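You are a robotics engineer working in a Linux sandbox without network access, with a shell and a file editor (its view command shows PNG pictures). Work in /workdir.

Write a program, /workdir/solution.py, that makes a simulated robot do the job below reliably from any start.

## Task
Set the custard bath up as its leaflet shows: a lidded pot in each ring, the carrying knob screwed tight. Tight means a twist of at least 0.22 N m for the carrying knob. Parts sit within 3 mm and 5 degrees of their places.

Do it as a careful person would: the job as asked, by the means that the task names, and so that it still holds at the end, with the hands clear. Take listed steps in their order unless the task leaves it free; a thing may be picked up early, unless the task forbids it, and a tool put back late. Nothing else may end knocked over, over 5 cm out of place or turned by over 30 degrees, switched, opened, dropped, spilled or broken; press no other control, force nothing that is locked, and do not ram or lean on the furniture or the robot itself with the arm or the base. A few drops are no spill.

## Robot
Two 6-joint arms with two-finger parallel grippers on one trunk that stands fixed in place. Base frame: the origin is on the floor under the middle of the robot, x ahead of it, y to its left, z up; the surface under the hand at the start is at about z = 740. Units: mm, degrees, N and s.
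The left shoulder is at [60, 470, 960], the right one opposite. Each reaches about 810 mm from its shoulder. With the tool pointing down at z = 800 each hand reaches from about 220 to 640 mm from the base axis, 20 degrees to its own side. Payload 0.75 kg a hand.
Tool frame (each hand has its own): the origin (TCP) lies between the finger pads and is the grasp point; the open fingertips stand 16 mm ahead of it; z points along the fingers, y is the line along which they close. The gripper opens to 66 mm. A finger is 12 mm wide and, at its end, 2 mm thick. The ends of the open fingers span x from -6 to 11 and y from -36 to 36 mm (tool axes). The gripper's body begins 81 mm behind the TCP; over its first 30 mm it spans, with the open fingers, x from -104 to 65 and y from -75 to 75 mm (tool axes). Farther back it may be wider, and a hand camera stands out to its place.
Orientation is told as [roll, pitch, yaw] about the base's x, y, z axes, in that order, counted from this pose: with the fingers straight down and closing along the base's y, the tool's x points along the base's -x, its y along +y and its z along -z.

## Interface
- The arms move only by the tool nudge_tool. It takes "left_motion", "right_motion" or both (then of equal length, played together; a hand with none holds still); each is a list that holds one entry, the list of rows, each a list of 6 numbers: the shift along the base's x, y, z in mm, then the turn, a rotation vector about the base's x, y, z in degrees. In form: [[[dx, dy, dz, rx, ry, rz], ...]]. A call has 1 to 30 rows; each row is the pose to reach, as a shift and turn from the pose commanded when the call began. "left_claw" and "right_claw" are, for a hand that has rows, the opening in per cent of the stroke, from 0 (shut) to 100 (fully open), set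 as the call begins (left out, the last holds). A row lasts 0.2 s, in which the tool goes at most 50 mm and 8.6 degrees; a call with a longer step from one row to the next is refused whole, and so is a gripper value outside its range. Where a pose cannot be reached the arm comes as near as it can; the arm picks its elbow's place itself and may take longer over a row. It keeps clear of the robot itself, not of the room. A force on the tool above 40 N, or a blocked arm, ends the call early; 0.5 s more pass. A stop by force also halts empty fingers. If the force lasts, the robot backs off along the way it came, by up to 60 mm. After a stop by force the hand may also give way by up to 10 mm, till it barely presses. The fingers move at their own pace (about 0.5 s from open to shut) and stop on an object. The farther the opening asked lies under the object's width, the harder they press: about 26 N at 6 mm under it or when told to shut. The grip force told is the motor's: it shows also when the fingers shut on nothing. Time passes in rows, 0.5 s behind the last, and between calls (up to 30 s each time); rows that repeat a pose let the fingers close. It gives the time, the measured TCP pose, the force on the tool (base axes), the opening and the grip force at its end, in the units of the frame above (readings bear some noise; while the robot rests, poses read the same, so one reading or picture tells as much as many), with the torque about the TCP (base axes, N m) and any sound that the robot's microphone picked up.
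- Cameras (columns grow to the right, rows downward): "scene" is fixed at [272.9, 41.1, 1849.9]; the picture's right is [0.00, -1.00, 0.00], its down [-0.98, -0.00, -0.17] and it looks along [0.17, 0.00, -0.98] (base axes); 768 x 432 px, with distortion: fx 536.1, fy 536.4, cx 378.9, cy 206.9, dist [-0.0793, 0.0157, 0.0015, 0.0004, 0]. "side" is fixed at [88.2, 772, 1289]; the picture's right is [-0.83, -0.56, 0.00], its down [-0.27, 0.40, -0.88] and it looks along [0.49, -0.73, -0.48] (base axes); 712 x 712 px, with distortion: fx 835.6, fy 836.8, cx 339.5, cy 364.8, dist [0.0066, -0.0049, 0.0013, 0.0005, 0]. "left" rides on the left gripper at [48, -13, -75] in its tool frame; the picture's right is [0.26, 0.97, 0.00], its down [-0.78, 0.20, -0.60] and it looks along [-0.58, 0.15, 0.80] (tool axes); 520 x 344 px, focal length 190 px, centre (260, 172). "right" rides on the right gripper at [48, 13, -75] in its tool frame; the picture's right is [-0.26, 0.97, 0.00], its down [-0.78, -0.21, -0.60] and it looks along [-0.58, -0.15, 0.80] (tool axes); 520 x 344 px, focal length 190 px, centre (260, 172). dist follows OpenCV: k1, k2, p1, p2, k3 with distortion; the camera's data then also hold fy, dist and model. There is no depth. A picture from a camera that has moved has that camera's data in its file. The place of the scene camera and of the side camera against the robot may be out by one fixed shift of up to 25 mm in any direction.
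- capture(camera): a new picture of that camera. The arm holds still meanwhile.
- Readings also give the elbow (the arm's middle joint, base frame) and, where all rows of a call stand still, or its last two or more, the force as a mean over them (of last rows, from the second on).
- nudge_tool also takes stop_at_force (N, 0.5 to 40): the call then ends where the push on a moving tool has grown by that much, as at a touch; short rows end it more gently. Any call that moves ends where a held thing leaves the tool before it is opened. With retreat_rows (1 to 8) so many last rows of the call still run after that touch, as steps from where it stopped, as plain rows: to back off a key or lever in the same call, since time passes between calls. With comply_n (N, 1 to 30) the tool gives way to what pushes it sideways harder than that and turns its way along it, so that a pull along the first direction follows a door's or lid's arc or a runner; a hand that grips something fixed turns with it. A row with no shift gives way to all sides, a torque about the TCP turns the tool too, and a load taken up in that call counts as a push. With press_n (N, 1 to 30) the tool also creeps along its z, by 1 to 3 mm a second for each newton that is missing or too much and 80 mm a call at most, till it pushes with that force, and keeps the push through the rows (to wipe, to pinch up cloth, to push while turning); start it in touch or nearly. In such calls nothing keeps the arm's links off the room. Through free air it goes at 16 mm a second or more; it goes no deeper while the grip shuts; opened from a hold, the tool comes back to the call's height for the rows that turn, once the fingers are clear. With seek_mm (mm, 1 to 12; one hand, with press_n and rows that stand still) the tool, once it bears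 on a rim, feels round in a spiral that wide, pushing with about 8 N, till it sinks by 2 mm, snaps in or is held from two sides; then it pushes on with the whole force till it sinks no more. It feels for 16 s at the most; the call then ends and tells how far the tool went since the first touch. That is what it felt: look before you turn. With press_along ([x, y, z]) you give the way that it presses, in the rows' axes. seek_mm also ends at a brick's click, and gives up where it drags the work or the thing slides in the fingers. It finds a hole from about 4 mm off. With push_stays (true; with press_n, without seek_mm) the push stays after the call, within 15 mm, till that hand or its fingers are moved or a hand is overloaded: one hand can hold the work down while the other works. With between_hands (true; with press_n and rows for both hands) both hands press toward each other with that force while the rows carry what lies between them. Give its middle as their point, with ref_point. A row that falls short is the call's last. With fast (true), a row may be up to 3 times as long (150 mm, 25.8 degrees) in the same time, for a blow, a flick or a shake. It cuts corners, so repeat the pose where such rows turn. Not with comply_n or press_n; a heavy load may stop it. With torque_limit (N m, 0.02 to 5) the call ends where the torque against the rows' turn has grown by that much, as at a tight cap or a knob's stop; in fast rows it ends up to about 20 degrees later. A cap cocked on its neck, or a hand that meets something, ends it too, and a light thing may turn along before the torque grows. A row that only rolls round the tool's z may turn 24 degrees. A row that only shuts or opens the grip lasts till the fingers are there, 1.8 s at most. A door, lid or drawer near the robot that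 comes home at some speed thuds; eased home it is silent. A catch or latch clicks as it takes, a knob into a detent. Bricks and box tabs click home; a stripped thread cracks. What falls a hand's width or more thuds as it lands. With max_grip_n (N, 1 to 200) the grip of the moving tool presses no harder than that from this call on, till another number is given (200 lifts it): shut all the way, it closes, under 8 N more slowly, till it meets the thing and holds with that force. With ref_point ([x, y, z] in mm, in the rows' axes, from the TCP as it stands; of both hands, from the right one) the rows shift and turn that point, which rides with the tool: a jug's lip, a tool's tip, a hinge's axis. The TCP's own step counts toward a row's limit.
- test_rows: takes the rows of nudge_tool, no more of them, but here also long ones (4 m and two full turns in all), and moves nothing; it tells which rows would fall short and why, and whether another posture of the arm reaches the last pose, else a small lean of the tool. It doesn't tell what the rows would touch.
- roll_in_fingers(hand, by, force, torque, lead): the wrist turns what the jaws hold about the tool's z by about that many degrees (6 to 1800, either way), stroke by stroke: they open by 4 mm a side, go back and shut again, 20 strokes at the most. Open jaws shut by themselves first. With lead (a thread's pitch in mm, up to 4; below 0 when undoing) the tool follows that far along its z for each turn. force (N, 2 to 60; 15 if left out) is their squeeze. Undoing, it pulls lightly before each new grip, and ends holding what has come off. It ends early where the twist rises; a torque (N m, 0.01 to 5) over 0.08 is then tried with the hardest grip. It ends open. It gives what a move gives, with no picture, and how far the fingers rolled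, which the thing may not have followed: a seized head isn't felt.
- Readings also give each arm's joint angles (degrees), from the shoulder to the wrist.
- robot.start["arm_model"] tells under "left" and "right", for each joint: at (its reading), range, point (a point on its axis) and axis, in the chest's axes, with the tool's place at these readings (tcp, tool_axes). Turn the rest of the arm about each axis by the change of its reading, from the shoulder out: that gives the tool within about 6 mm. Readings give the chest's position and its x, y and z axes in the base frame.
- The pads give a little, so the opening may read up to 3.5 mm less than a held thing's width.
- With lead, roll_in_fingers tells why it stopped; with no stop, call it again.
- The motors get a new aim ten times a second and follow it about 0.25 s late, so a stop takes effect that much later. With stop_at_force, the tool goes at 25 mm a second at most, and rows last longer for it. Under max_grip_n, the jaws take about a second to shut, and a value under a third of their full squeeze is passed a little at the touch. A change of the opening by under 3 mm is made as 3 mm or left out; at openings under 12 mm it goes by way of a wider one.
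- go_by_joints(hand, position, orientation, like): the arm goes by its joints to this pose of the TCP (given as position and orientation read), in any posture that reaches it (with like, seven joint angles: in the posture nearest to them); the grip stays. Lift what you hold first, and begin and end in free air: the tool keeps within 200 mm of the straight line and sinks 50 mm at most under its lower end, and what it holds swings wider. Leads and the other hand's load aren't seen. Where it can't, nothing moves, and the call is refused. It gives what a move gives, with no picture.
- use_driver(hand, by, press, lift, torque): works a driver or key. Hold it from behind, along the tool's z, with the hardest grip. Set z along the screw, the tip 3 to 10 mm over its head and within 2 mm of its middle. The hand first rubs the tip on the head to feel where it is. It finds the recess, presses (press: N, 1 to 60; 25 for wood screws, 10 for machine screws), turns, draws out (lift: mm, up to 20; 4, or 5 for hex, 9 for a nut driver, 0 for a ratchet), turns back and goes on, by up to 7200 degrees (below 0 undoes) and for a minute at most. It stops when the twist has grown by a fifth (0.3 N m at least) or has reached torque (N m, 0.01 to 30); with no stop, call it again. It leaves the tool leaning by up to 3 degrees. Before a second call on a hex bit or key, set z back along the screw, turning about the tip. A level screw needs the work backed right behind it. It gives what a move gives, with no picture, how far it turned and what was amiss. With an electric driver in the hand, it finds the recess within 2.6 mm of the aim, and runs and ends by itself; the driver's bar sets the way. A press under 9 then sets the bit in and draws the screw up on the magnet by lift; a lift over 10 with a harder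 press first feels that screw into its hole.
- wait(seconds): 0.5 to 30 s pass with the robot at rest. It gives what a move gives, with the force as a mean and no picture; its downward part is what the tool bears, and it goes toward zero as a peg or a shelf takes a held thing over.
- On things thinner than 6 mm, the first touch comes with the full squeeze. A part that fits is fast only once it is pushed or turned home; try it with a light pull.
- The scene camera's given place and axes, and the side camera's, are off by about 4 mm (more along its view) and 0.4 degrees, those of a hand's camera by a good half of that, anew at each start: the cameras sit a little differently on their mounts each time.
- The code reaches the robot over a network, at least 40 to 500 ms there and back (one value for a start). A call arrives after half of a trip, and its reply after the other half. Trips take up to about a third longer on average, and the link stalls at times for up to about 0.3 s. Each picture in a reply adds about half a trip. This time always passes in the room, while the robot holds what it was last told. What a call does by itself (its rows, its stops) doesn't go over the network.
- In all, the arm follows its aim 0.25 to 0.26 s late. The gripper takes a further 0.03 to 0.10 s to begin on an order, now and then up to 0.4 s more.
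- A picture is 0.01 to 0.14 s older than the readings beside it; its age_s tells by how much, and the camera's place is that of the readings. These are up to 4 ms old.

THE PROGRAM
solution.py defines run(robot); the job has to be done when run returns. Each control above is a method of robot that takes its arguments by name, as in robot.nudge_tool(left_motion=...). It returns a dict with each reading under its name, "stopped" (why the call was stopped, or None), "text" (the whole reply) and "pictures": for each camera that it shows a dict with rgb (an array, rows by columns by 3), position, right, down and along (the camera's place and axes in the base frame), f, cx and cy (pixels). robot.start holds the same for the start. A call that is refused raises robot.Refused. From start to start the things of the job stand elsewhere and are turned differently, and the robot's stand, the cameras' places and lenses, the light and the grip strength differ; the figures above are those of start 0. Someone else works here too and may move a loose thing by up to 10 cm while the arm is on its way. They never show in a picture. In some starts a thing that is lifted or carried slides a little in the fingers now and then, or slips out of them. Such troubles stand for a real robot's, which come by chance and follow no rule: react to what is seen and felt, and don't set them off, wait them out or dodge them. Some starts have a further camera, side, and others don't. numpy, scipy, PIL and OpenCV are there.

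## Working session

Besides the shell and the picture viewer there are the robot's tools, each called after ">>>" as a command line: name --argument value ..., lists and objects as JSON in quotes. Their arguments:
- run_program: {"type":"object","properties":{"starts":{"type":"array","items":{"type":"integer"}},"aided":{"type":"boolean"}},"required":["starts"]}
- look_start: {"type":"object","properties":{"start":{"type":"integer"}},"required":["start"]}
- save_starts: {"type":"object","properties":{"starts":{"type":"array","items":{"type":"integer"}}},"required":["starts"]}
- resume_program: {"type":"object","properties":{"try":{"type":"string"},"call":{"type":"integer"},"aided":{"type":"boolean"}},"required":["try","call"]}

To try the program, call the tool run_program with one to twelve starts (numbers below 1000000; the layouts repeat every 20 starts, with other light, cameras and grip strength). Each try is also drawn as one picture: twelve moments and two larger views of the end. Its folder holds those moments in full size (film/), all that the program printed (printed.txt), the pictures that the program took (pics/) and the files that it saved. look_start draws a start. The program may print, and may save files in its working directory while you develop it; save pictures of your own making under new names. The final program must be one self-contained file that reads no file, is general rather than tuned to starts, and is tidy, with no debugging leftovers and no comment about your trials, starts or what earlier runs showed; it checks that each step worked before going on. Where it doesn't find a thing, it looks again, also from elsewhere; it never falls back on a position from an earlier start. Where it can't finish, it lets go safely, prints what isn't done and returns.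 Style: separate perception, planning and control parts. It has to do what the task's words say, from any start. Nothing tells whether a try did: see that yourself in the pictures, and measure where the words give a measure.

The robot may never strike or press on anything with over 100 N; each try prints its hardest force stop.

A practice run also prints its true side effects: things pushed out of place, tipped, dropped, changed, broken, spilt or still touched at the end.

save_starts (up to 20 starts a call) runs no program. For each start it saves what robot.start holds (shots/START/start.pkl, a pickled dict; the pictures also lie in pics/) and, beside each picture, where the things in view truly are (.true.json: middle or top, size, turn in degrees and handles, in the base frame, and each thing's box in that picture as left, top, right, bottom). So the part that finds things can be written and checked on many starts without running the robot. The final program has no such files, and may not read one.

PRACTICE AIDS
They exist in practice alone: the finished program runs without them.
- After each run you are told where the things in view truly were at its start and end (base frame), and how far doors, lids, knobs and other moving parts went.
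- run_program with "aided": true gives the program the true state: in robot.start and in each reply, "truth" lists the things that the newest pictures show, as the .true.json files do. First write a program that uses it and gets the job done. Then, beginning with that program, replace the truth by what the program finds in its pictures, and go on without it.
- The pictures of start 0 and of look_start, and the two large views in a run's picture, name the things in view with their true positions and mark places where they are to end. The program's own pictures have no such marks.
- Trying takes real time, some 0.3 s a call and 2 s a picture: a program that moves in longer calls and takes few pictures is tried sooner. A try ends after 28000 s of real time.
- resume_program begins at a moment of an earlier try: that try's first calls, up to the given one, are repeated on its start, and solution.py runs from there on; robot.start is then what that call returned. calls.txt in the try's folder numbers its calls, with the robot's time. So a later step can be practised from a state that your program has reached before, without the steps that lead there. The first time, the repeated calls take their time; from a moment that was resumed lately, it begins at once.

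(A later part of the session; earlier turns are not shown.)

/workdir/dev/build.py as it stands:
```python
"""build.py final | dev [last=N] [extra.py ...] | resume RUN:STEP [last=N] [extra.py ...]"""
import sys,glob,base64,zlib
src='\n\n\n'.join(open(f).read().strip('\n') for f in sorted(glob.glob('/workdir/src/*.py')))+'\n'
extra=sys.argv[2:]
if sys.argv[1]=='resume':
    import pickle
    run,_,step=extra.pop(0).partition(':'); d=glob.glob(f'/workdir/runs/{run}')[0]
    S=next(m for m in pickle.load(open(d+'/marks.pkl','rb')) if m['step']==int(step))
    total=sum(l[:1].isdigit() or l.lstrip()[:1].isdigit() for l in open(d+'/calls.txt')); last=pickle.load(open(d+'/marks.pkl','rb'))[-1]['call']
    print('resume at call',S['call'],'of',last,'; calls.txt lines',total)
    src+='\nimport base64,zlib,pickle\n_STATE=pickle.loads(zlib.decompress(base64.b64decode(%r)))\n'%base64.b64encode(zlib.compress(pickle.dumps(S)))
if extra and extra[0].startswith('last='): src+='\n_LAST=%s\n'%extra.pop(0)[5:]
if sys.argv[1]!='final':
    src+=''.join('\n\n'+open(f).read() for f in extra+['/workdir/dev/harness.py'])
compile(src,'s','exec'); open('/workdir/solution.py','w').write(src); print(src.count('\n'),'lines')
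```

>>> resume_program --try "023_start26" --call 552 --aided false

```text
start 26: the program ran to its end; ended at 1135 s after 65 calls; force stops 0; side effects: none; picture: runs/025_start26/film.png
truly, at the start (base frame, mm): water bath pan middle [547.0, -18.0, 802.0], turned -85.0 degrees; perforated steel trivet middle [574.0, 338.0, 764.0], turned -86.0 degrees; spacer sleeve middle [622.0, 196.0, 757.0], turned -86.0 degrees; four-ring pot holder middle [610.0, -385.0, 783.0], turned -90.0 degrees; custard pot middle [540.0, -230.0, 779.0], turned -90.0 degrees; pot lid middle [514.0, 188.0, 765.0], turned -86.0 degrees; custard pot middle [455.0, -230.0, 779.0], turned -90.0 degrees; pot lid middle [439.0, 188.0, 765.0], turned -86.0 degrees; custard pot middle [455.0, -315.0, 779.0], turned -90.0 degrees; pot lid middle [433.0, 272.0, 765.0], turned -86.0 degrees; custard pot middle [455.0, -400.0, 779.0], turned -90.0 degrees; pot lid middle [426.0, 357.0, 765.0], turned -86.0 degrees; carrying knob middle [640.0, -235.0, 764.0], turned -90.0 degrees; pot board middle [555.0, -330.0, 745.0], turned -90.0 degrees; checked napkin middle [475.0, -644.0, 758.0], its own corners [[512.0, -611.0, 741.0], [571.0, -702.0, 741.0], [487.0, -741.0, 741.0], [345.0, -535.0, 741.0]], 28% lying open
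truly, at the end (base frame, mm): water bath pan middle [352.0, -58.0, 802.0], turned -90.0 degrees; perforated steel trivet middle [353.0, -58.0, 759.0], turned 124.0 degrees; spacer sleeve middle [352.0, -57.0, 780.0], turned -115.0 degrees; four-ring pot holder middle [352.0, -58.0, 820.0], turned 1.0 degrees; custard pot middle [310.0, -16.0, 783.0], turned -150.0 degrees; pot lid middle [310.0, -16.0, 821.0], turned -116.0 degrees; custard pot middle [393.0, -17.0, 783.0], turned 79.0 degrees; pot lid middle [393.0, -17.0, 821.0], turned -126.0 degrees; custard pot middle [394.0, -99.0, 783.0], turned -10.0 degrees; pot lid middle [395.0, -99.0, 821.0], turned -26.0 degrees; custard pot middle [311.0, -99.0, 783.0], turned -50.0 degrees; pot lid middle [312.0, -100.0, 821.0], turned 98.0 degrees; carrying knob middle [352.0, -58.0, 868.0], turned 73.0 degrees; trivet board middle [534.0, 295.0, 745.0], turned -86.0 degrees; pot board middle [555.0, -330.0, 745.0], turned -90.0 degrees
20 open fingers, undo way [0.0, 0.02, 0.0, 0.02, -0.0, -0.01]
26 open fingers, tighten way [-0.01, 0.03, 0.01, 0.02, 0.01, 0.01]
54 undoing [-0.13, -0.26, -0.32, -0.38, -0.29, -0.27, -0.26, -0.19, -0.23, -0.18, -0.2, -0.2, -0.15, -0.15, -0.14, -0.07, -0.15, -0.11, -0.12, -0.11, -0.13, -0.03, -0.07, -0.09, -0.03, -0.09]
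62 on [-0.06, -0.04, -0.05, -0.04, -0.05, -0.05, -0.06, -0.09]
65 pics 3 clock 1135 real s 218 cpu 3
```

```bash
cd /workdir && python dev/build.py final && cmp solution.py old/solution_v33.py && echo restored
```

```text
2264 lines
restored
```

>>> run_program --starts '[41,42,43,44,45,46,47,49,50,51]' --aided false

```text
start 41: the program ran to its end; ended at 1042 s after 585 calls; force stops 0; side effects: none; picture: runs/026_start41/film.png
truly, at the start (base frame, mm): water bath pan middle [479.0, -31.0, 802.0], turned -91.0 degrees; perforated steel trivet middle [588.0, 340.0, 764.0], turned -95.0 degrees; spacer sleeve middle [613.0, 192.0, 757.0], turned -95.0 degrees; four-ring pot holder middle [616.0, -392.0, 783.0], turned -89.0 degrees; custard pot middle [544.0, -238.0, 779.0], turned -89.0 degrees; pot lid middle [506.0, 201.0, 765.0], turned -95.0 degrees; custard pot middle [459.0, -239.0, 779.0], turned -89.0 degrees; pot lid middle [431.0, 212.0, 765.0], turned -95.0 degrees; custard pot middle [460.0, -324.0, 779.0], turned -89.0 degrees; pot lid middle [438.0, 296.0, 765.0], turned -95.0 degrees; custard pot middle [461.0, -409.0, 779.0], turned -89.0 degrees; pot lid middle [445.0, 381.0, 765.0], turned -95.0 degrees; carrying knob middle [644.0, -242.0, 764.0], turned -89.0 degrees; pot board middle [560.0, -338.0, 745.0], turned -89.0 degrees; checked napkin middle [475.0, -644.0, 758.0], its own corners [[512.0, -611.0, 741.0], [571.0, -702.0, 741.0], [487.0, -741.0, 741.0], [345.0, -535.0, 741.0]], 28% lying open
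truly, at the end (base frame, mm): water bath pan middle [476.0, -32.0, 802.0], turned -91.0 degrees; perforated steel trivet middle [476.0, -31.0, 759.0], turned -143.0 degrees; spacer sleeve middle [476.0, -32.0, 780.0], turned -123.0 degrees; four-ring pot holder middle [476.0, -32.0, 820.0], turned -1.0 degrees; custard pot middle [434.0, 9.0, 783.0], turned -148.0 degrees; pot lid middle [434.0, 8.0, 821.0], turned -116.0 degrees; custard pot middle [517.0, 9.0, 783.0], turned 75.0 degrees; pot lid middle [517.0, 7.0, 821.0], turned -20.0 degrees; custard pot middle [516.0, -74.0, 783.0], turned -5.0 degrees; pot lid middle [517.0, -74.0, 821.0], turned 61.0 degrees; custard pot middle [433.0, -72.0, 783.0], turned -46.0 degrees; pot lid middle [434.0, -73.0, 821.0], turned 130.0 degrees; carrying knob middle [476.0, -32.0, 868.0], turned 109.0 degrees; checked napkin middle [475.0, -644.0, 758.0], its own corners [[512.0, -611.0, 741.0], [571.0, -702.0, 741.0], [487.0, -741.0, 741.0], [345.0, -535.0, 741.0]], 28% lying open; trivet board middle [542.0, 303.0, 745.0], turned -95.0 degrees; pot board middle [560.0, -338.0, 745.0], turned -89.0 degrees
the thread did not take the knob; trying again

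start 42: the program ran to its end; ended at 83 s after 31 calls; force stops 0; side effects: none; picture: runs/026_start42/film.png
truly, at the start (base frame, mm): water bath pan middle [542.0, -19.0, 802.0], turned -81.0 degrees; perforated steel trivet middle [588.0, 345.0, 764.0], turned -97.0 degrees; spacer sleeve middle [608.0, 197.0, 757.0], turned -97.0 degrees; four-ring pot holder middle [606.0, -387.0, 783.0], turned -88.0 degrees; custard pot middle [530.0, -235.0, 779.0], turned -88.0 degrees; pot lid middle [500.0, 209.0, 765.0], turned -97.0 degrees; custard pot middle [445.0, -238.0, 779.0], turned -88.0 degrees; pot lid middle [426.0, 223.0, 765.0], turned -97.0 degrees; custard pot middle [449.0, -323.0, 779.0], turned -88.0 degrees; pot lid middle [436.0, 307.0, 765.0], turned -97.0 degrees; custard pot middle [452.0, -408.0, 779.0], turned -88.0 degrees; pot lid middle [446.0, 392.0, 765.0], turned -97.0 degrees; carrying knob middle [630.0, -236.0, 764.0], turned -88.0 degrees; pot board middle [549.0, -334.0, 745.0], turned -88.0 degrees; trivet board middle [540.0, 310.0, 745.0], turned -97.0 degrees
truly, at the end (base frame, mm): water bath pan middle [621.0, -5.0, 802.0], turned -81.0 degrees; perforated steel trivet middle [588.0, 345.0, 764.0], turned -97.0 degrees; spacer sleeve middle [608.0, 197.0, 757.0], turned -97.0 degrees; four-ring pot holder middle [606.0, -387.0, 783.0], turned -88.0 degrees; custard pot middle [530.0, -235.0, 779.0], turned -88.0 degrees; pot lid middle [500.0, 209.0, 765.0], turned -97.0 degrees; custard pot middle [445.0, -238.0, 779.0], turned -88.0 degrees; pot lid middle [426.0, 223.0, 765.0], turned -97.0 degrees; custard pot middle [449.0, -323.0, 779.0], turned -88.0 degrees; pot lid middle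 [436.0, 307.0, 765.0], turned -97.0 degrees; custard pot middle [452.0, -408.0, 779.0], turned -88.0 degrees; pot lid middle [446.0, 392.0, 765.0], turned -97.0 degrees; carrying knob middle [630.0, -236.0, 764.0], turned -88.0 degrees; checked napkin middle [475.0, -644.0, 758.0], its own corners [[512.0, -611.0, 741.0], [571.0, -702.0, 741.0], [487.0, -741.0, 741.0], [345.0, -535.0, 741.0]], 28% lying open; pot board middle [549.0, -334.0, 745.0], turned -88.0 degrees; trivet board middle [540.0, 310.0, 745.0], turned -97.0 degrees
no hand can draw the pan near; trying again
no hand can draw the pan near; trying again
no hand can draw the pan near; trying again
no hand can draw the pan near; trying again
no hand can draw the pan near; trying again
Giving up: no hand can draw the pan near. Not done: draw the pan within reach; put the trivet on the post; put the sleeve on the post; put the holder on the post; start the knob on its thread; screw the knob tight; set pot 1 in its ring; set pot 2 in its ring; set pot 3 in its ring; set pot 4 in its ring; put the lid on pot 1; put the lid on pot 2; put the lid on pot 3; put the lid on pot 4; look the bath over; slide the pan back to where it stood; take the hands clear.

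start 43: the program ran to its end; ended at 1018 s after 555 calls; force stops 0; side effects: none; picture: runs/026_start43/film.png
truly, at the start (base frame, mm): water bath pan middle [533.0, -22.0, 802.0], turned -86.0 degrees; perforated steel trivet middle [595.0, 330.0, 764.0], turned -99.0 degrees; spacer sleeve middle [608.0, 181.0, 757.0], turned -99.0 degrees; four-ring pot holder middle [613.0, -384.0, 783.0], turned -87.0 degrees; custard pot middle [534.0, -233.0, 779.0], turned -87.0 degrees; pot lid middle [501.0, 199.0, 765.0], turned -99.0 degrees; custard pot middle [449.0, -238.0, 779.0], turned -87.0 degrees; pot lid middle [428.0, 216.0, 765.0], turned -99.0 degrees; custard pot middle [454.0, -323.0, 779.0], turned -87.0 degrees; pot lid middle [442.0, 300.0, 765.0], turned -99.0 degrees; custard pot middle [459.0, -407.0, 779.0], turned -87.0 degrees; pot lid middle [456.0, 384.0, 765.0], turned -99.0 degrees; carrying knob middle [634.0, -232.0, 764.0], turned -87.0 degrees; pot board middle [554.0, -332.0, 745.0], turned -87.0 degrees; trivet board middle [546.0, 298.0, 745.0], turned -99.0 degrees
truly, at the end (base frame, mm): water bath pan middle [532.0, -20.0, 802.0], turned -85.0 degrees; perforated steel trivet middle [532.0, -20.0, 759.0], turned -144.0 degrees; spacer sleeve middle [533.0, -20.0, 780.0], turned -126.0 degrees; four-ring pot holder middle [532.0, -20.0, 820.0], turned 5.0 degrees; custard pot middle [487.0, 16.0, 783.0], turned -152.0 degrees; pot lid middle [486.0, 16.0, 821.0], turned -115.0 degrees; custard pot middle [569.0, 26.0, 783.0], turned 88.0 degrees; pot lid middle [569.0, 25.0, 821.0], turned -115.0 degrees; custard pot middle [576.0, -58.0, 783.0], turned -13.0 degrees; pot lid middle [576.0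, -58.0, 821.0], turned -55.0 degrees; custard pot middle [494.0, -65.0, 783.0], turned -42.0 degrees; pot lid middle [493.0, -65.0, 821.0], turned 75.0 degrees; carrying knob middle [532.0, -20.0, 868.0], turned -16.0 degrees; checked napkin middle [475.0, -644.0, 758.0], its own corners [[512.0, -611.0, 741.0], [571.0, -702.0, 741.0], [487.0, -741.0, 741.0], [345.0, -535.0, 741.0]], 28% lying open; pot board middle [554.0, -332.0, 745.0], turned -87.0 degrees; trivet board middle [546.0, 298.0, 745.0], turned -99.0 degrees
the holder is not where it should be; trying again

start 44: the program ran to its end; ended at 974 s after 536 calls; force stops 0; side effects: none; picture: runs/026_start44/film.png
truly, at the start (base frame, mm): water bath pan middle [479.0, -23.0, 802.0], turned -82.0 degrees; perforated steel trivet middle [579.0, 346.0, 764.0], turned -92.0 degrees; spacer sleeve middle [613.0, 200.0, 757.0], turned -92.0 degrees; four-ring pot holder middle [600.0, -389.0, 783.0], turned -89.0 degrees; custard pot middle [527.0, -235.0, 779.0], turned -89.0 degrees; pot lid middle [505.0, 203.0, 765.0], turned -92.0 degrees; custard pot middle [442.0, -237.0, 779.0], turned -89.0 degrees; pot lid middle [430.0, 210.0, 765.0], turned -92.0 degrees; custard pot middle [444.0, -322.0, 779.0], turned -89.0 degrees; pot lid middle [432.0, 295.0, 765.0], turned -92.0 degrees; custard pot middle [446.0, -407.0, 779.0], turned -89.0 degrees; pot lid middle [434.0, 380.0, 765.0], turned -92.0 degrees; carrying knob middle [627.0, -238.0, 764.0], turned -89.0 degrees; pot board middle [544.0, -335.0, 745.0], turned -89.0 degrees; trivet board middle [535.0, 307.0, 745.0], turned -92.0 degrees; checked napkin middle [475.0, -644.0, 758.0], its own corners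 [[512.0, -611.0, 741.0], [571.0, -702.0, 741.0], [487.0, -741.0, 741.0], [345.0, -535.0, 741.0]], 28% lying open
truly, at the end (base frame, mm): water bath pan middle [348.0, -61.0, 802.0], turned -82.0 degrees; perforated steel trivet middle [348.0, -61.0, 759.0], turned 167.0 degrees; spacer sleeve middle [348.0, -61.0, 780.0], turned -162.0 degrees; four-ring pot holder middle [348.0, -62.0, 820.0], turned -83.0 degrees; custard pot middle [301.0, -26.0, 783.0], turned -149.0 degrees; pot lid middle [302.0, -26.0, 821.0], turned -111.0 degrees; custard pot middle [383.0, -16.0, 783.0], turned 80.0 degrees; pot lid middle [383.0, -16.0, 821.0], turned -112.0 degrees; custard pot middle [393.0, -99.0, 783.0], turned 10.0 degrees; pot lid middle [392.0, -99.0, 821.0], turned -42.0 degrees; custard pot middle [312.0, -107.0, 783.0], turned -39.0 degrees; pot lid middle [312.0, -107.0, 821.0], turned 139.0 degrees; carrying knob middle [348.0, -61.0, 868.0], turned 176.0 degrees; checked napkin middle [475.0, -644.0, 758.0], its own corners [[512.0, -611.0, 741.0], [571.0, -702.0, 741.0], [487.0, -741.0, 741.0], [345.0, -535.0, 741.0]], 28% lying open; pot board middle [544.0, -335.0, 745.0], turned -89.0 degrees; trivet board middle [535.0, 307.0, 745.0], turned -92.0 degrees
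the pan is not where it should be; trying again
no hand can push the pan; trying again
no hand can push the pan; trying again
no hand can push the pan; trying again
no hand can push the pan; trying again
no hand can push the pan; trying again
Giving up: no hand can push the pan. Not done: slide the pan back to where it stood; take the hands clear.

start 45: the program ran to its end; ended at 1063 s after 580 calls; force stops 0; side effects: none; picture: runs/026_start45/film.png
truly, at the start (base frame, mm): water bath pan middle [493.0, -20.0, 802.0], turned -79.0 degrees; perforated steel trivet middle [592.0, 340.0, 764.0], turned -96.0 degrees; spacer sleeve middle [613.0, 192.0, 757.0], turned -96.0 degrees; four-ring pot holder middle [622.0, -392.0, 783.0], turned -89.0 degrees; custard pot middle [549.0, -238.0, 779.0], turned -89.0 degrees; pot lid middle [506.0, 204.0, 765.0], turned -96.0 degrees; custard pot middle [464.0, -239.0, 779.0], turned -89.0 degrees; pot lid middle [432.0, 217.0, 765.0], turned -96.0 degrees; custard pot middle [466.0, -324.0, 779.0], turned -89.0 degrees; pot lid middle [441.0, 301.0, 765.0], turned -96.0 degrees; custard pot middle [467.0, -409.0, 779.0], turned -89.0 degrees; pot lid middle [450.0, 386.0, 765.0], turned -96.0 degrees; carrying knob middle [649.0, -241.0, 764.0], turned -89.0 degrees; pot board middle [566.0, -337.0, 745.0], turned -89.0 degrees; checked napkin middle [475.0, -644.0, 758.0], its own corners [[512.0, -611.0, 741.0], [571.0, -702.0, 741.0], [487.0, -741.0, 741.0], [345.0, -535.0, 741.0]], 28% lying open
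truly, at the end (base frame, mm): water bath pan middle [476.0, -20.0, 802.0], turned -82.0 degrees; perforated steel trivet middle [475.0, -20.0, 759.0], turned -143.0 degrees; spacer sleeve middle [476.0, -19.0, 780.0], turned -160.0 degrees; four-ring pot holder middle [475.0, -20.0, 820.0], turned 8.0 degrees; custard pot middle [428.0, 14.0, 783.0], turned -145.0 degrees; pot lid middle [429.0, 13.0, 821.0], turned -113.0 degrees; custard pot middle [510.0, 26.0, 783.0], turned 85.0 degrees; pot lid middle [511.0, 25.0, 821.0], turned -114.0 degrees; custard pot middle [521.0, -56.0, 783.0], turned -7.0 degrees; pot lid middle [521.0, -57.0, 821.0], turned -54.0 degrees; custard pot middle [439.0, -66.0, 783.0], turned -35.0 degrees; pot lid middle [438.0, -65.0, 821.0], turned 82.0 degrees; carrying knob middle [476.0, -20.0, 868.0], turned -22.0 degrees; checked napkin middle [475.0, -644.0, 758.0], its own corners [[512.0, -611.0, 741.0], [571.0, -702.0, 741.0], [487.0, -741.0, 741.0], [345.0, -535.0, 741.0]], 28% lying open; trivet board middle [545.0, 305.0, 745.0], turned -96.0 degrees; pot board middle [566.0, -337.0, 745.0], turned -89.0 degrees
the pot does not sit right; trying again

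start 46: the program ran to its end; ended at 974 s after 545 calls; force stops 0; side effects: none; picture: runs/026_start46/film.png
truly, at the start (base frame, mm): water bath pan middle [547.0, -18.0, 802.0], turned -85.0 degrees; perforated steel trivet middle [574.0, 338.0, 764.0], turned -86.0 degrees; spacer sleeve middle [622.0, 196.0, 757.0], turned -86.0 degrees; four-ring pot holder middle [610.0, -385.0, 783.0], turned -90.0 degrees; custard pot middle [540.0, -230.0, 779.0], turned -90.0 degrees; pot lid middle [514.0, 188.0, 765.0], turned -86.0 degrees; custard pot middle [455.0, -230.0, 779.0], turned -90.0 degrees; pot lid middle [439.0, 188.0, 765.0], turned -86.0 degrees; custard pot middle [455.0, -315.0, 779.0], turned -90.0 degrees; pot lid middle [433.0, 272.0, 765.0], turned -86.0 degrees; custard pot middle [455.0, -400.0, 779.0], turned -90.0 degrees; pot lid middle [426.0, 357.0, 765.0], turned -86.0 degrees; carrying knob middle [640.0, -235.0, 764.0], turned -90.0 degrees; pot board middle [555.0, -330.0, 745.0], turned -90.0 degrees; trivet board middle [534.0, 295.0, 745.0], turned -86.0 degrees; checked napkin middle [475.0, -644.0, 758.0], its own corners [[512.0, -611.0, 741.0], [571.0, -702.0, 741.0], [487.0, -741.0, 741.0], [345.0, -535.0, 741.0]], 28% lying open
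truly, at the end (base frame, mm): water bath pan middle [530.0, -20.0, 802.0], turned -87.0 degrees; perforated steel trivet middle [530.0, -20.0, 759.0], turned 128.0 degrees; spacer sleeve middle [530.0, -20.0, 780.0], turned -112.0 degrees; four-ring pot holder middle [530.0, -21.0, 820.0], turned 3.0 degrees; custard pot middle [486.0, 19.0, 783.0], turned -147.0 degrees; pot lid middle [486.0, 19.0, 821.0], turned -102.0 degrees; custard pot middle [568.0, 21.0, 783.0], turned 83.0 degrees; pot lid middle [568.0, 21.0, 821.0], turned -122.0 degrees; custard pot middle [572.0, -60.0, 783.0], turned -6.0 degrees; pot lid middle [572.0, -61.0, 821.0], turned -31.0 degrees; custard pot middle [491.0, -62.0, 783.0], turned -47.0 degrees; pot lid middle [490.0, -63.0, 821.0], turned 98.0 degrees; carrying knob middle [530.0, -20.0, 868.0], turned 108.0 degrees; checked napkin middle [475.0, -644.0, 758.0], its own corners [[512.0, -611.0, 741.0], [571.0, -702.0, 741.0], [487.0, -741.0, 741.0], [345.0, -535.0, 741.0]], 28% lying open; trivet board middle [534.0, 295.0, 745.0], turned -86.0 degrees; pot board middle [555.0, -330.0, 745.0], turned -90.0 degrees

start 47: the program ran to its end; ended at 1035 s after 553 calls; force stops 0; side effects: none; picture: runs/026_start47/film.png
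truly, at the start (base frame, mm): water bath pan middle [543.0, -24.0, 802.0], turned -86.0 degrees; perforated steel trivet middle [592.0, 332.0, 764.0], turned -95.0 degrees; spacer sleeve middle [616.0, 184.0, 757.0], turned -95.0 degrees; four-ring pot holder middle [608.0, -398.0, 783.0], turned -87.0 degrees; custard pot middle [529.0, -248.0, 779.0], turned -87.0 degrees; pot lid middle [508.0, 194.0, 765.0], turned -95.0 degrees; custard pot middle [444.0, -253.0, 779.0], turned -87.0 degrees; pot lid middle [434.0, 206.0, 765.0], turned -95.0 degrees; custard pot middle [449.0, -337.0, 779.0], turned -87.0 degrees; pot lid middle [442.0, 290.0, 765.0], turned -95.0 degrees; custard pot middle [454.0, -422.0, 779.0], turned -87.0 degrees; pot lid middle [450.0, 375.0, 765.0], turned -95.0 degrees; carrying knob middle [629.0, -247.0, 764.0], turned -87.0 degrees; trivet board middle [546.0, 296.0, 745.0], turned -95.0 degrees; pot board middle [550.0, -347.0, 745.0], turned -87.0 degrees
truly, at the end (base frame, mm): water bath pan middle [533.0, -24.0, 802.0], turned -88.0 degrees; perforated steel trivet middle [534.0, -24.0, 759.0], turned -141.0 degrees; spacer sleeve middle [533.0, -24.0, 780.0], turned -121.0 degrees; four-ring pot holder middle [533.0, -24.0, 820.0], turned 3.0 degrees; custard pot middle [570.0, 18.0, 783.0], turned 79.0 degrees; pot lid middle [491.0, 15.0, 821.0], turned -111.0 degrees; custard pot middle [575.0, -64.0, 783.0], turned 16.0 degrees; pot lid middle [570.0, 18.0, 821.0], turned -121.0 degrees; custard pot middle [490.0, 15.0, 783.0], turned -113.0 degrees; pot lid middle [574.0, -64.0, 821.0], turned -42.0 degrees; custard pot middle [493.0, -67.0, 783.0], turned -43.0 degrees; pot lid middle [492.0, -67.0, 821.0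], turned 79.0 degrees; carrying knob middle [533.0, -24.0, 868.0], turned 136.0 degrees; checked napkin middle [475.0, -644.0, 758.0], its own corners [[512.0, -611.0, 741.0], [571.0, -702.0, 741.0], [487.0, -741.0, 741.0], [345.0, -535.0, 741.0]], 28% lying open; pot board middle [550.0, -347.0, 745.0], turned -87.0 degrees; trivet board middle [546.0, 296.0, 745.0], turned -95.0 degrees
the pot is not where it should be; trying again

start 49: the program ran to its end; ended at 1041 s after 567 calls; force stops 0; side effects: none; picture: runs/026_start49/film.png
truly, at the start (base frame, mm): water bath pan middle [554.0, -25.0, 802.0], turned -91.0 degrees; perforated steel trivet middle [598.0, 330.0, 764.0], turned -90.0 degrees; spacer sleeve middle [635.0, 185.0, 757.0], turned -90.0 degrees; four-ring pot holder middle [624.0, -385.0, 783.0], turned -90.0 degrees; custard pot middle [556.0, -229.0, 779.0], turned -90.0 degrees; pot lid middle [527.0, 185.0, 765.0], turned -90.0 degrees; custard pot middle [471.0, -228.0, 779.0], turned -90.0 degrees; pot lid middle [452.0, 190.0, 765.0], turned -90.0 degrees; custard pot middle [470.0, -313.0, 779.0], turned -90.0 degrees; pot lid middle [452.0, 275.0, 765.0], turned -90.0 degrees; custard pot middle [469.0, -398.0, 779.0], turned -90.0 degrees; pot lid middle [452.0, 360.0, 765.0], turned -90.0 degrees; carrying knob middle [656.0, -235.0, 764.0], turned -90.0 degrees; pot board middle [570.0, -329.0, 745.0], turned -90.0 degrees; trivet board middle [555.0, 290.0, 745.0], turned -90.0 degrees
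truly, at the end (base frame, mm): water bath pan middle [547.0, -28.0, 802.0], turned -92.0 degrees; perforated steel trivet middle [546.0, -27.0, 759.0], turned 166.0 degrees; spacer sleeve middle [547.0, -28.0, 780.0], turned -119.0 degrees; four-ring pot holder middle [546.0, -28.0, 820.0], turned -2.0 degrees; custard pot middle [507.0, 14.0, 783.0], turned -159.0 degrees; pot lid middle [508.0, 13.0, 821.0], turned -118.0 degrees; custard pot middle [590.0, 13.0, 783.0], turned 72.0 degrees; pot lid middle [590.0, 13.0, 821.0], turned -168.0 degrees; custard pot middle [586.0, -70.0, 783.0], turned -9.0 degrees; pot lid middle [585.0, -70.0, 821.0], turned -108.0 degrees; custard pot middle [503.0, -68.0, 783.0], turned -49.0 degrees; pot lid middle [503.0, -68.0, 821.0], turned 41.0 degrees; carrying knob middle [547.0, -28.0, 868.0], turned 30.0 degrees; checked napkin middle [475.0, -644.0, 758.0], its own corners [[512.0, -611.0, 741.0], [571.0, -702.0, 741.0], [487.0, -741.0, 741.0], [345.0, -535.0, 741.0]], 28% lying open; pot board middle [570.0, -329.0, 745.0], turned -90.0 degrees; trivet board middle [555.0, 290.0, 745.0], turned -90.0 degrees
the knob is not where it should be; trying again

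start 50: the program ran to its end; ended at 1008 s after 569 calls; force stops 0; side effects: none; picture: runs/026_start50/film.png
truly, at the start (base frame, mm): water bath pan middle [568.0, -16.0, 802.0], turned -87.0 degrees; perforated steel trivet middle [591.0, 351.0, 764.0], turned -93.0 degrees; spacer sleeve middle [621.0, 205.0, 757.0], turned -93.0 degrees; four-ring pot holder middle [600.0, -395.0, 783.0], turned -90.0 degrees; custard pot middle [532.0, -239.0, 779.0], turned -90.0 degrees; pot lid middle [514.0, 210.0, 765.0], turned -93.0 degrees; custard pot middle [447.0, -238.0, 779.0], turned -90.0 degrees; pot lid middle [439.0, 218.0, 765.0], turned -93.0 degrees; custard pot middle [446.0, -323.0, 779.0], turned -90.0 degrees; pot lid middle [443.0, 303.0, 765.0], turned -93.0 degrees; custard pot middle [445.0, -408.0, 779.0], turned -90.0 degrees; pot lid middle [447.0, 388.0, 765.0], turned -93.0 degrees; carrying knob middle [632.0, -245.0, 764.0], turned -90.0 degrees; pot board middle [546.0, -339.0, 745.0], turned -90.0 degrees
truly, at the end (base frame, mm): water bath pan middle [566.0, -15.0, 802.0], turned -90.0 degrees; perforated steel trivet middle [566.0, -15.0, 759.0], turned -142.0 degrees; spacer sleeve middle [566.0, -16.0, 780.0], turned -161.0 degrees; four-ring pot holder middle [566.0, -16.0, 820.0], turned -1.0 degrees; custard pot middle [525.0, 26.0, 783.0], turned -159.0 degrees; pot lid middle [525.0, 26.0, 821.0], turned -120.0 degrees; custard pot middle [607.0, 25.0, 783.0], turned 81.0 degrees; pot lid middle [607.0, 24.0, 821.0], turned 169.0 degrees; custard pot middle [606.0, -58.0, 783.0], turned 2.0 degrees; pot lid middle [606.0, -58.0, 821.0], turned -111.0 degrees; custard pot middle [525.0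, -55.0, 783.0], turned -49.0 degrees; pot lid middle [524.0, -56.0, 821.0], turned 79.0 degrees; carrying knob middle [566.0, -15.0, 868.0], turned 109.0 degrees; checked napkin middle [475.0, -644.0, 758.0], its own corners [[512.0, -611.0, 741.0], [571.0, -702.0, 741.0], [487.0, -741.0, 741.0], [345.0, -535.0, 741.0]], 28% lying open; pot board middle [546.0, -339.0, 745.0], turned -90.0 degrees; trivet board middle [546.0, 313.0, 745.0], turned -93.0 degrees
the knob is not where it should be; trying again

start 51: the program ran to its end; ended at 1128 s after 543 calls; force stops 0; side effects: none; picture: runs/026_start51/film.png
truly, at the start (base frame, mm): water bath pan middle [482.0, -9.0, 802.0], turned -92.0 degrees; perforated steel trivet middle [598.0, 330.0, 764.0], turned -90.0 degrees; spacer sleeve middle [635.0, 185.0, 757.0], turned -90.0 degrees; four-ring pot holder middle [620.0, -398.0, 783.0], turned -90.0 degrees; custard pot middle [550.0, -243.0, 779.0], turned -90.0 degrees; pot lid middle [527.0, 185.0, 765.0], turned -90.0 degrees; custard pot middle [465.0, -243.0, 779.0], turned -90.0 degrees; pot lid middle [452.0, 190.0, 765.0], turned -90.0 degrees; custard pot middle [465.0, -328.0, 779.0], turned -90.0 degrees; pot lid middle [452.0, 275.0, 765.0], turned -90.0 degrees; custard pot middle [465.0, -413.0, 779.0], turned -90.0 degrees; pot lid middle [452.0, 360.0, 765.0], turned -90.0 degrees; carrying knob middle [650.0, -248.0, 764.0], turned -90.0 degrees; pot board middle [565.0, -343.0, 745.0], turned -90.0 degrees; trivet board middle [555.0, 290.0, 745.0], turned -90.0 degrees
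truly, at the end (base frame, mm): water bath pan middle [479.0, -7.0, 802.0], turned -98.0 degrees; perforated steel trivet middle [478.0, -7.0, 759.0], turned -84.0 degrees; spacer sleeve middle [478.0, -6.0, 780.0], turned -117.0 degrees; four-ring pot holder middle [479.0, -7.0, 820.0], turned -8.0 degrees; custard pot middle [445.0, 39.0, 783.0], turned -159.0 degrees; pot lid middle [445.0, 38.0, 821.0], turned -117.0 degrees; custard pot middle [526.0, 29.0, 783.0], turned 73.0 degrees; pot lid middle [527.0, 28.0, 821.0], turned 173.0 degrees; custard pot middle [513.0, -54.0, 783.0], turned -27.0 degrees; pot lid middle [513.0, -54.0, 821.0], turned -116.0 degrees; custard pot middle [433.0, -41.0, 783.0], turned -57.0 degrees; pot lid middle [433.0, -41.0, 821.0], turned 133.0 degrees; carrying knob middle [479.0, -7.0, 868.0], turned 40.0 degrees; checked napkin middle [475.0, -644.0, 758.0], its own corners [[512.0, -611.0, 741.0], [571.0, -702.0, 741.0], [487.0, -741.0, 741.0], [345.0, -535.0, 741.0]], 28% lying open; pot board middle [565.0, -343.0, 745.0], turned -90.0 degrees; trivet board middle [555.0, 290.0, 745.0], turned -90.0 degrees
```

View /workdir/runs/026_start42/film.png

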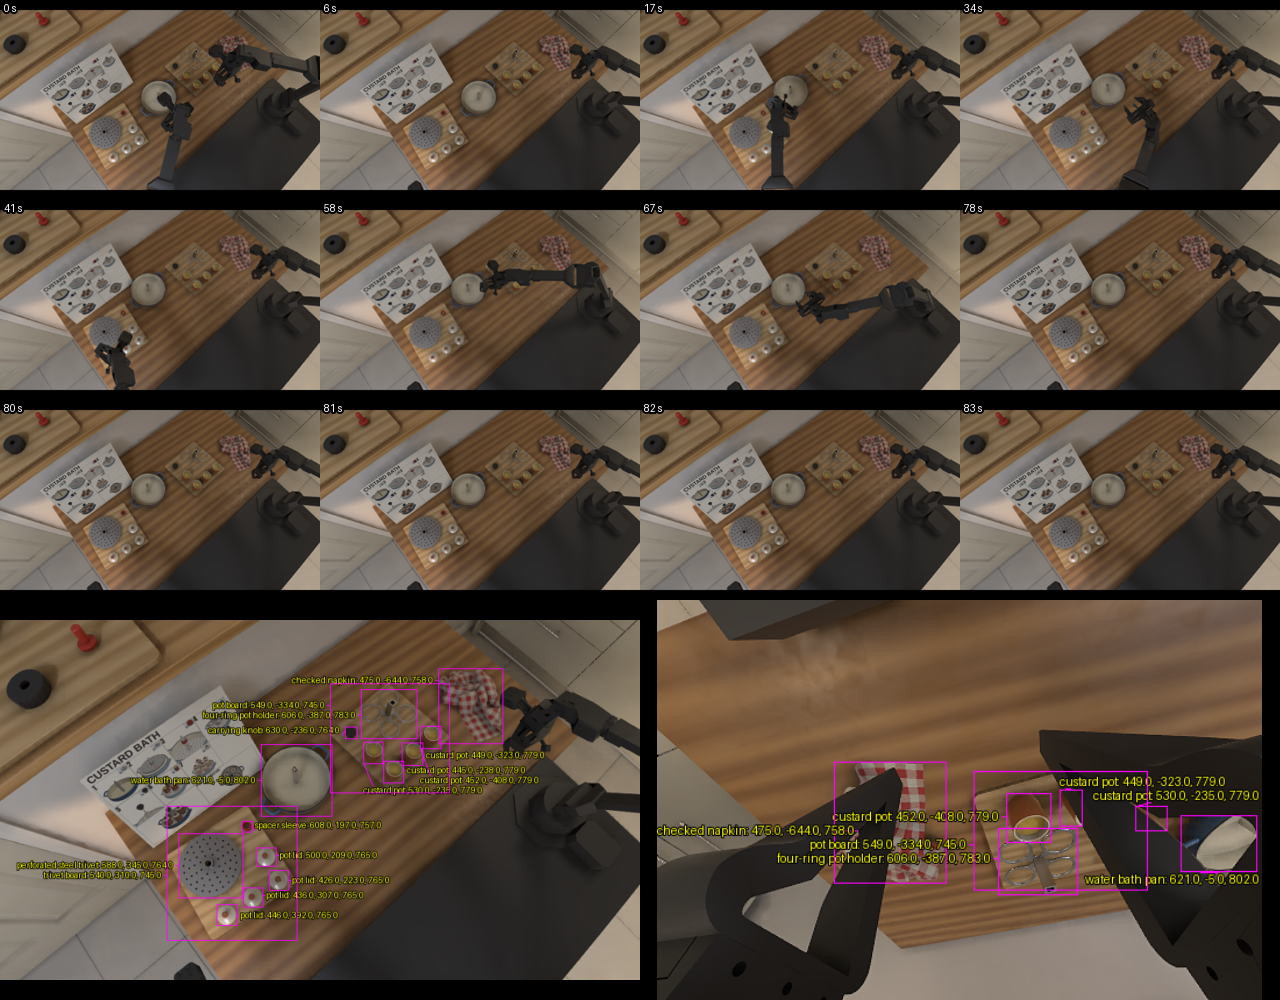

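View /workdir/runs/026_start44/film.png

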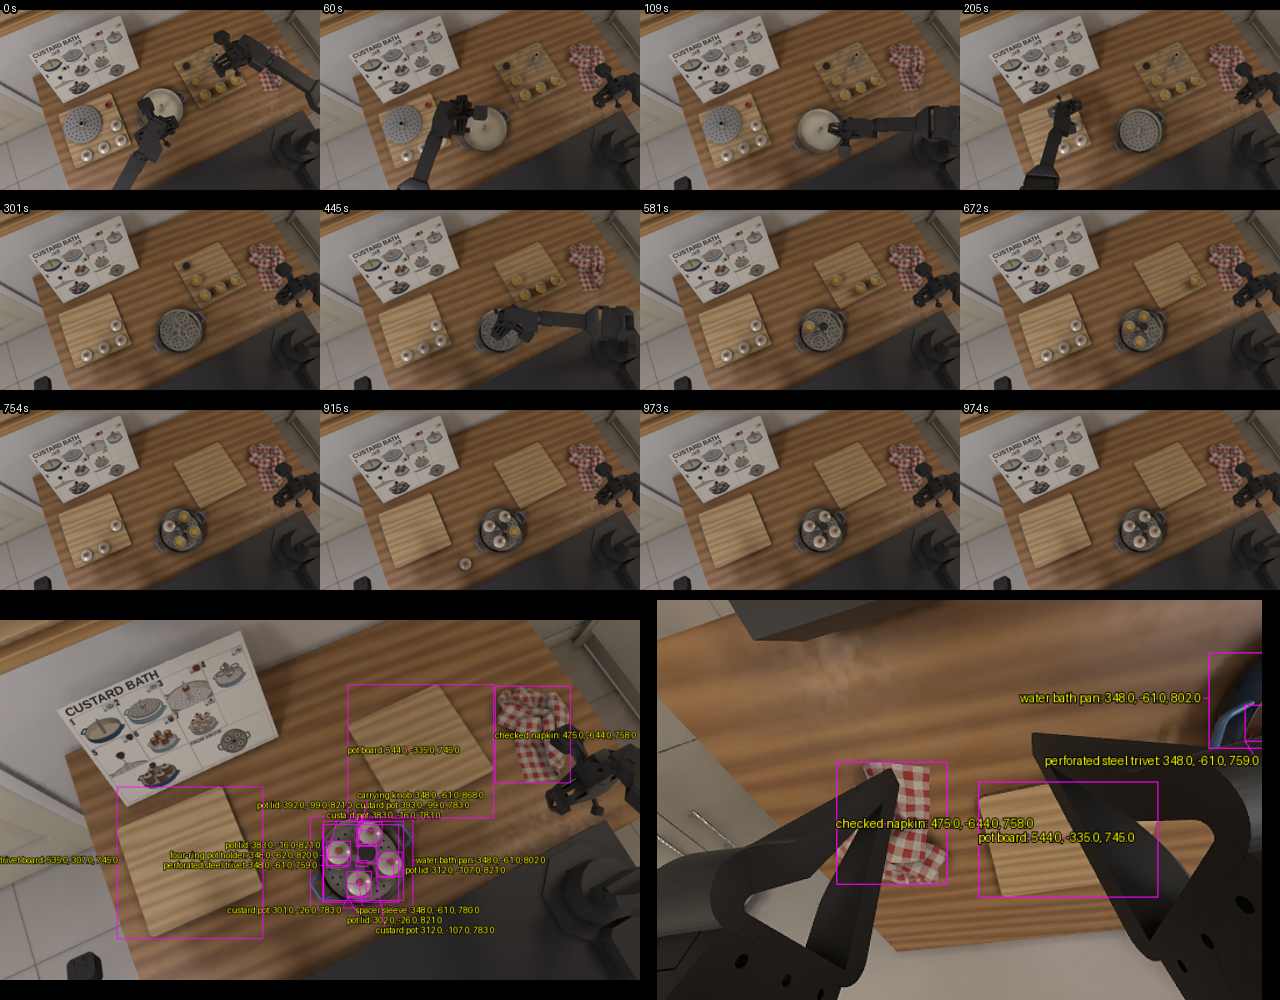

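```bash
cd /workdir; cat runs/026_start42/calls.txt | head -40 | tr '\n' ';'; echo; ls runs/026_start42/pics | grep png | tr '\n' ' '; echo; head -60 runs/026_start44/calls.txt | tr '\n' ';'; echo; ls runs/026_start44/pics | grep png | head -24 | tr '\n' ' '; cat dev/plan.py dev/mont.py
```

```text
1 2.5 s go_by_joints;2 2.8 s capture;3 5.1 s go_by_joints;4 5.4 s capture;5 5.9 s capture;6 16.9 s nudge_tool;7 18.9 s nudge_tool;8 19.1 s capture;9 24.4 s nudge_tool;10 29.2 s nudge_tool;11 33.6 s nudge_tool;12 33.9 s capture;13 36.0 s nudge_tool;14 40.8 s nudge_tool;15 44.8 s nudge_tool;16 49.6 s nudge_tool;17 52.4 s nudge_tool;18 52.7 s capture;19 57.9 s nudge_tool;20 62.7 s nudge_tool;21 67.1 s nudge_tool;22 67.4 s capture;23 69.6 s nudge_tool;24 74.4 s nudge_tool;25 78.2 s nudge_tool;26 78.5 s capture;27 79.8 s capture;28 80.5 s capture;29 81.2 s capture;30 82.0 s capture;31 82.7 s capture;
000_left.png 000_right.png 000_scene.png 000_side.png 002_left.png 005_right.png 006_scene.png 010_left.png 016_left.png 024_right.png 030_right.png 035_scene.png 036_scene.png 037_scene.png 038_scene.png 039_scene.png 040_scene.png 
1 2.3 s go_by_joints;2 2.5 s capture;3 4.5 s go_by_joints;4 4.7 s capture;5 4.9 s capture;6 16.9 s nudge_tool;7 21.2 s nudge_tool;8 21.3 s capture;9 28.4 s nudge_tool;10 33.0 s nudge_tool;11 36.9 s nudge_tool;12 37.0 s capture;13 40.5 s nudge_tool;14 45.1 s nudge_tool;15 46.4 s nudge_tool;16 46.5 s capture;17 52.3 s nudge_tool;18 56.1 s nudge_tool;19 56.2 s capture;20 60.5 s nudge_tool;21 60.6 s capture;22 65.5 s nudge_tool;23 67.7 s nudge_tool;24 72.4 s nudge_tool;25 76.2 s nudge_tool;26 76.4 s capture;27 80.6 s nudge_tool;28 80.7 s capture;29 85.5 s nudge_tool;30 87.8 s nudge_tool;31 87.9 s capture;32 92.9 s nudge_tool;33 95.6 s nudge_tool;34 95.7 s capture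;35 97.5 s nudge_tool;36 97.7 s capture;37 99.5 s nudge_tool;38 99.6 s capture;39 101.7 s nudge_tool;40 103.3 s nudge_tool;41 106.2 s nudge_tool;42 106.3 s capture;43 108.6 s nudge_tool;44 108.7 s capture;45 110.0 s nudge_tool;46 111.7 s nudge_tool;47 113.9 s nudge_tool;48 114.1 s capture;49 115.9 s nudge_tool;50 120.6 s nudge_tool;51 123.2 s nudge_tool;52 123.3 s capture;53 129.6 s nudge_tool;54 131.8 s nudge_tool;55 132.0 s capture;56 133.8 s nudge_tool;57 133.9 s capture;58 135.7 s nudge_tool;59 135.9 s capture;60 137.7 s nudge_tool;
000_left.png 000_right.png 000_scene.png 000_side.png 002_left.png 004_right.png 005_scene.png 009_left.png 015_left.png 020_scene.png 024_left.png 027_left.png 034_right.png 037_right.png 041_scene.png 045_right.png 047_right.png 049_right.png 054_right.png 057_right.png 061_right.png 067_scene.png 071_left.png 073_left.png """plan.py starts...: plans the whole job on true layouts with a perfect estimate"""
from lib import *
import json,time
def layout(n):
    E=Estimate(); T={}
    for f in glob.glob(f'/workdir/shots/{n}/pics/*scene*.true.json'):
        d=json.load(open(f)); d=d if isinstance(d,list) else next(v for v in d.values() if isinstance(v,list))
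        for t in d:
            k=NAMES.get(t['name'])
            if k: p=next(p for p in E.parts if p.kind is k and p.lost); E.put(p,Pose((*t['centre'][:2],TABLE_Z if k is PAN else BOARD_Z),turn_z(t['yaw']*DEG)),np.zeros(6))
    return E
def lean(h): return h.hand[0]+'%d'%round(np.arccos(-h.grip.R[2,2])/DEG)
def fetch(E,part,seat):
    k=part.kind; rise=seat.depth+HOVER; out=k.name
    for b in BEARABLE_COSTS:
        pose,O=E.pose(part),Obstacles.of(E,[part]); D=best_seating(k,pose,seat.pose(E),rise,O); R=[]; c=D[0]
        least,hand=easiest_seating(k,seat.pose(E),rise,O)
        if not c<b+least: spots=resting_spots(k,pose.p,O,lambda *a:0,hand if pose.tilt<.5 else None); R=possible([best_detour(k,pose,spots,O)])
        h,y=cheapest(R or [D],'cannot take '+k.name); t0=h.tool(pose.stance(),y).shifted(UP*16)
        if not R:
            n=len(first_path(h,t0,h.arrivals(seat.pose(E),O,rise),O))
            E.put(part,seat.pose(E),np.zeros(6)); part.fitted=True; return out+' %s:%.1f/%d'%(lean(h),c,n)
        t1=first_path(h,t0,landings(h,t0,spots,O),O)[-1].shifted(-UP*LANDING); p=t1@h.grip; E.put(part,p,np.zeros(6)); out+=' (%.1f %s>%d,%d%s)'%(c,lean(h),*p.p[:2],' t%d'%(p.tilt/DEG) if p.tilt>.1 else '')
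    raise Trouble('no way '+out)
def jobplan(E,yaw,off=(0,0,0),upto=99):
    pan=E.parts[0]; home=E.pose(pan).p; O=Obstacles.of(E,[pan]); spot=work_spot(E.pose(pan),O); out=['y%d %s'%(spot[1],lean(choose_rim_grip(home,spot,O)[0]))]
    E.put(pan,Pose(spot+off,turn_z(yaw)),np.zeros(6)); pots=[]
    def near(k,seat): return min([p for p in E.parts if p.kind is k and not p.fitted],key=lambda p:norm(E.pose(p).p-seat.pose(E).p))
    for k,h in [*POST_SEATS.items(),(KNOB,KNOB_HOME)]:
        yield out,E.first(k),Seat(pan,UP*h,POST_TOP-h,6)
    H=E.first(HOLDER)
    for r in sorted(RING_CENTRES,key=lambda r:-norm(E.pose(H)(r)-SHOULDER['right'])):
        s=Seat(H,r+UP*POT_SEAT,3-POT_SEAT,3); pots.append(near(POT,s)); yield out,pots[-1],s
    for p in pots: s=Seat(p,UP*LID_SEAT,6,3); yield out,near(LID,s),s
    out.append('push '+lean(choose_push(E.pose(pan).p,home,Obstacles.of(E,[pan]))[0]))
if __name__=='__main__':
  for n in map(int,sys.argv[1:]):
    rs=np.random.RandomState(n); E=layout(n%20); yaw=rs.uniform(-115,-65) if n<20 else rs.uniform(-135,-45); t=time.time()
    try:
        for out,part,seat in jobplan(E,yaw*DEG,np.r_[rs.uniform(-8,8,2)*(1+(n>19)),0]): out.append(fetch(E,part,seat))
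    except Trouble as e: out.append('!!! '+str(e))
    print(n,round(yaw),' | '.join(out),round(time.time()-t))
import sys, cv2, numpy as np, os
# mont.py out cols scale files...
out,cols,s=sys.argv[1],int(sys.argv[2]),float(sys.argv[3])
ims=[]
for f in sys.argv[4:]:
    im=cv2.imread(f); im=cv2.resize(im,None,fx=s,fy=s,interpolation=cv2.INTER_CUBIC if s>1 else cv2.INTER_AREA)
    cv2.putText(im,os.path.basename(f)[:-4],(3,14),0,0.5,(0,255,255),1); ims.append(im)
H=max(i.shape[0] for i in ims); W=max(i.shape[1] for i in ims)
m=np.zeros((H*((len(ims)+cols-1)//cols),W*cols,3),np.uint8)
for k,i in enumerate(ims): m[k//cols*H:k//cols*H+i.shape[0],k%cols*W:k%cols*W+i.shape[1]]=i
cv2.imwrite(out,m)
```

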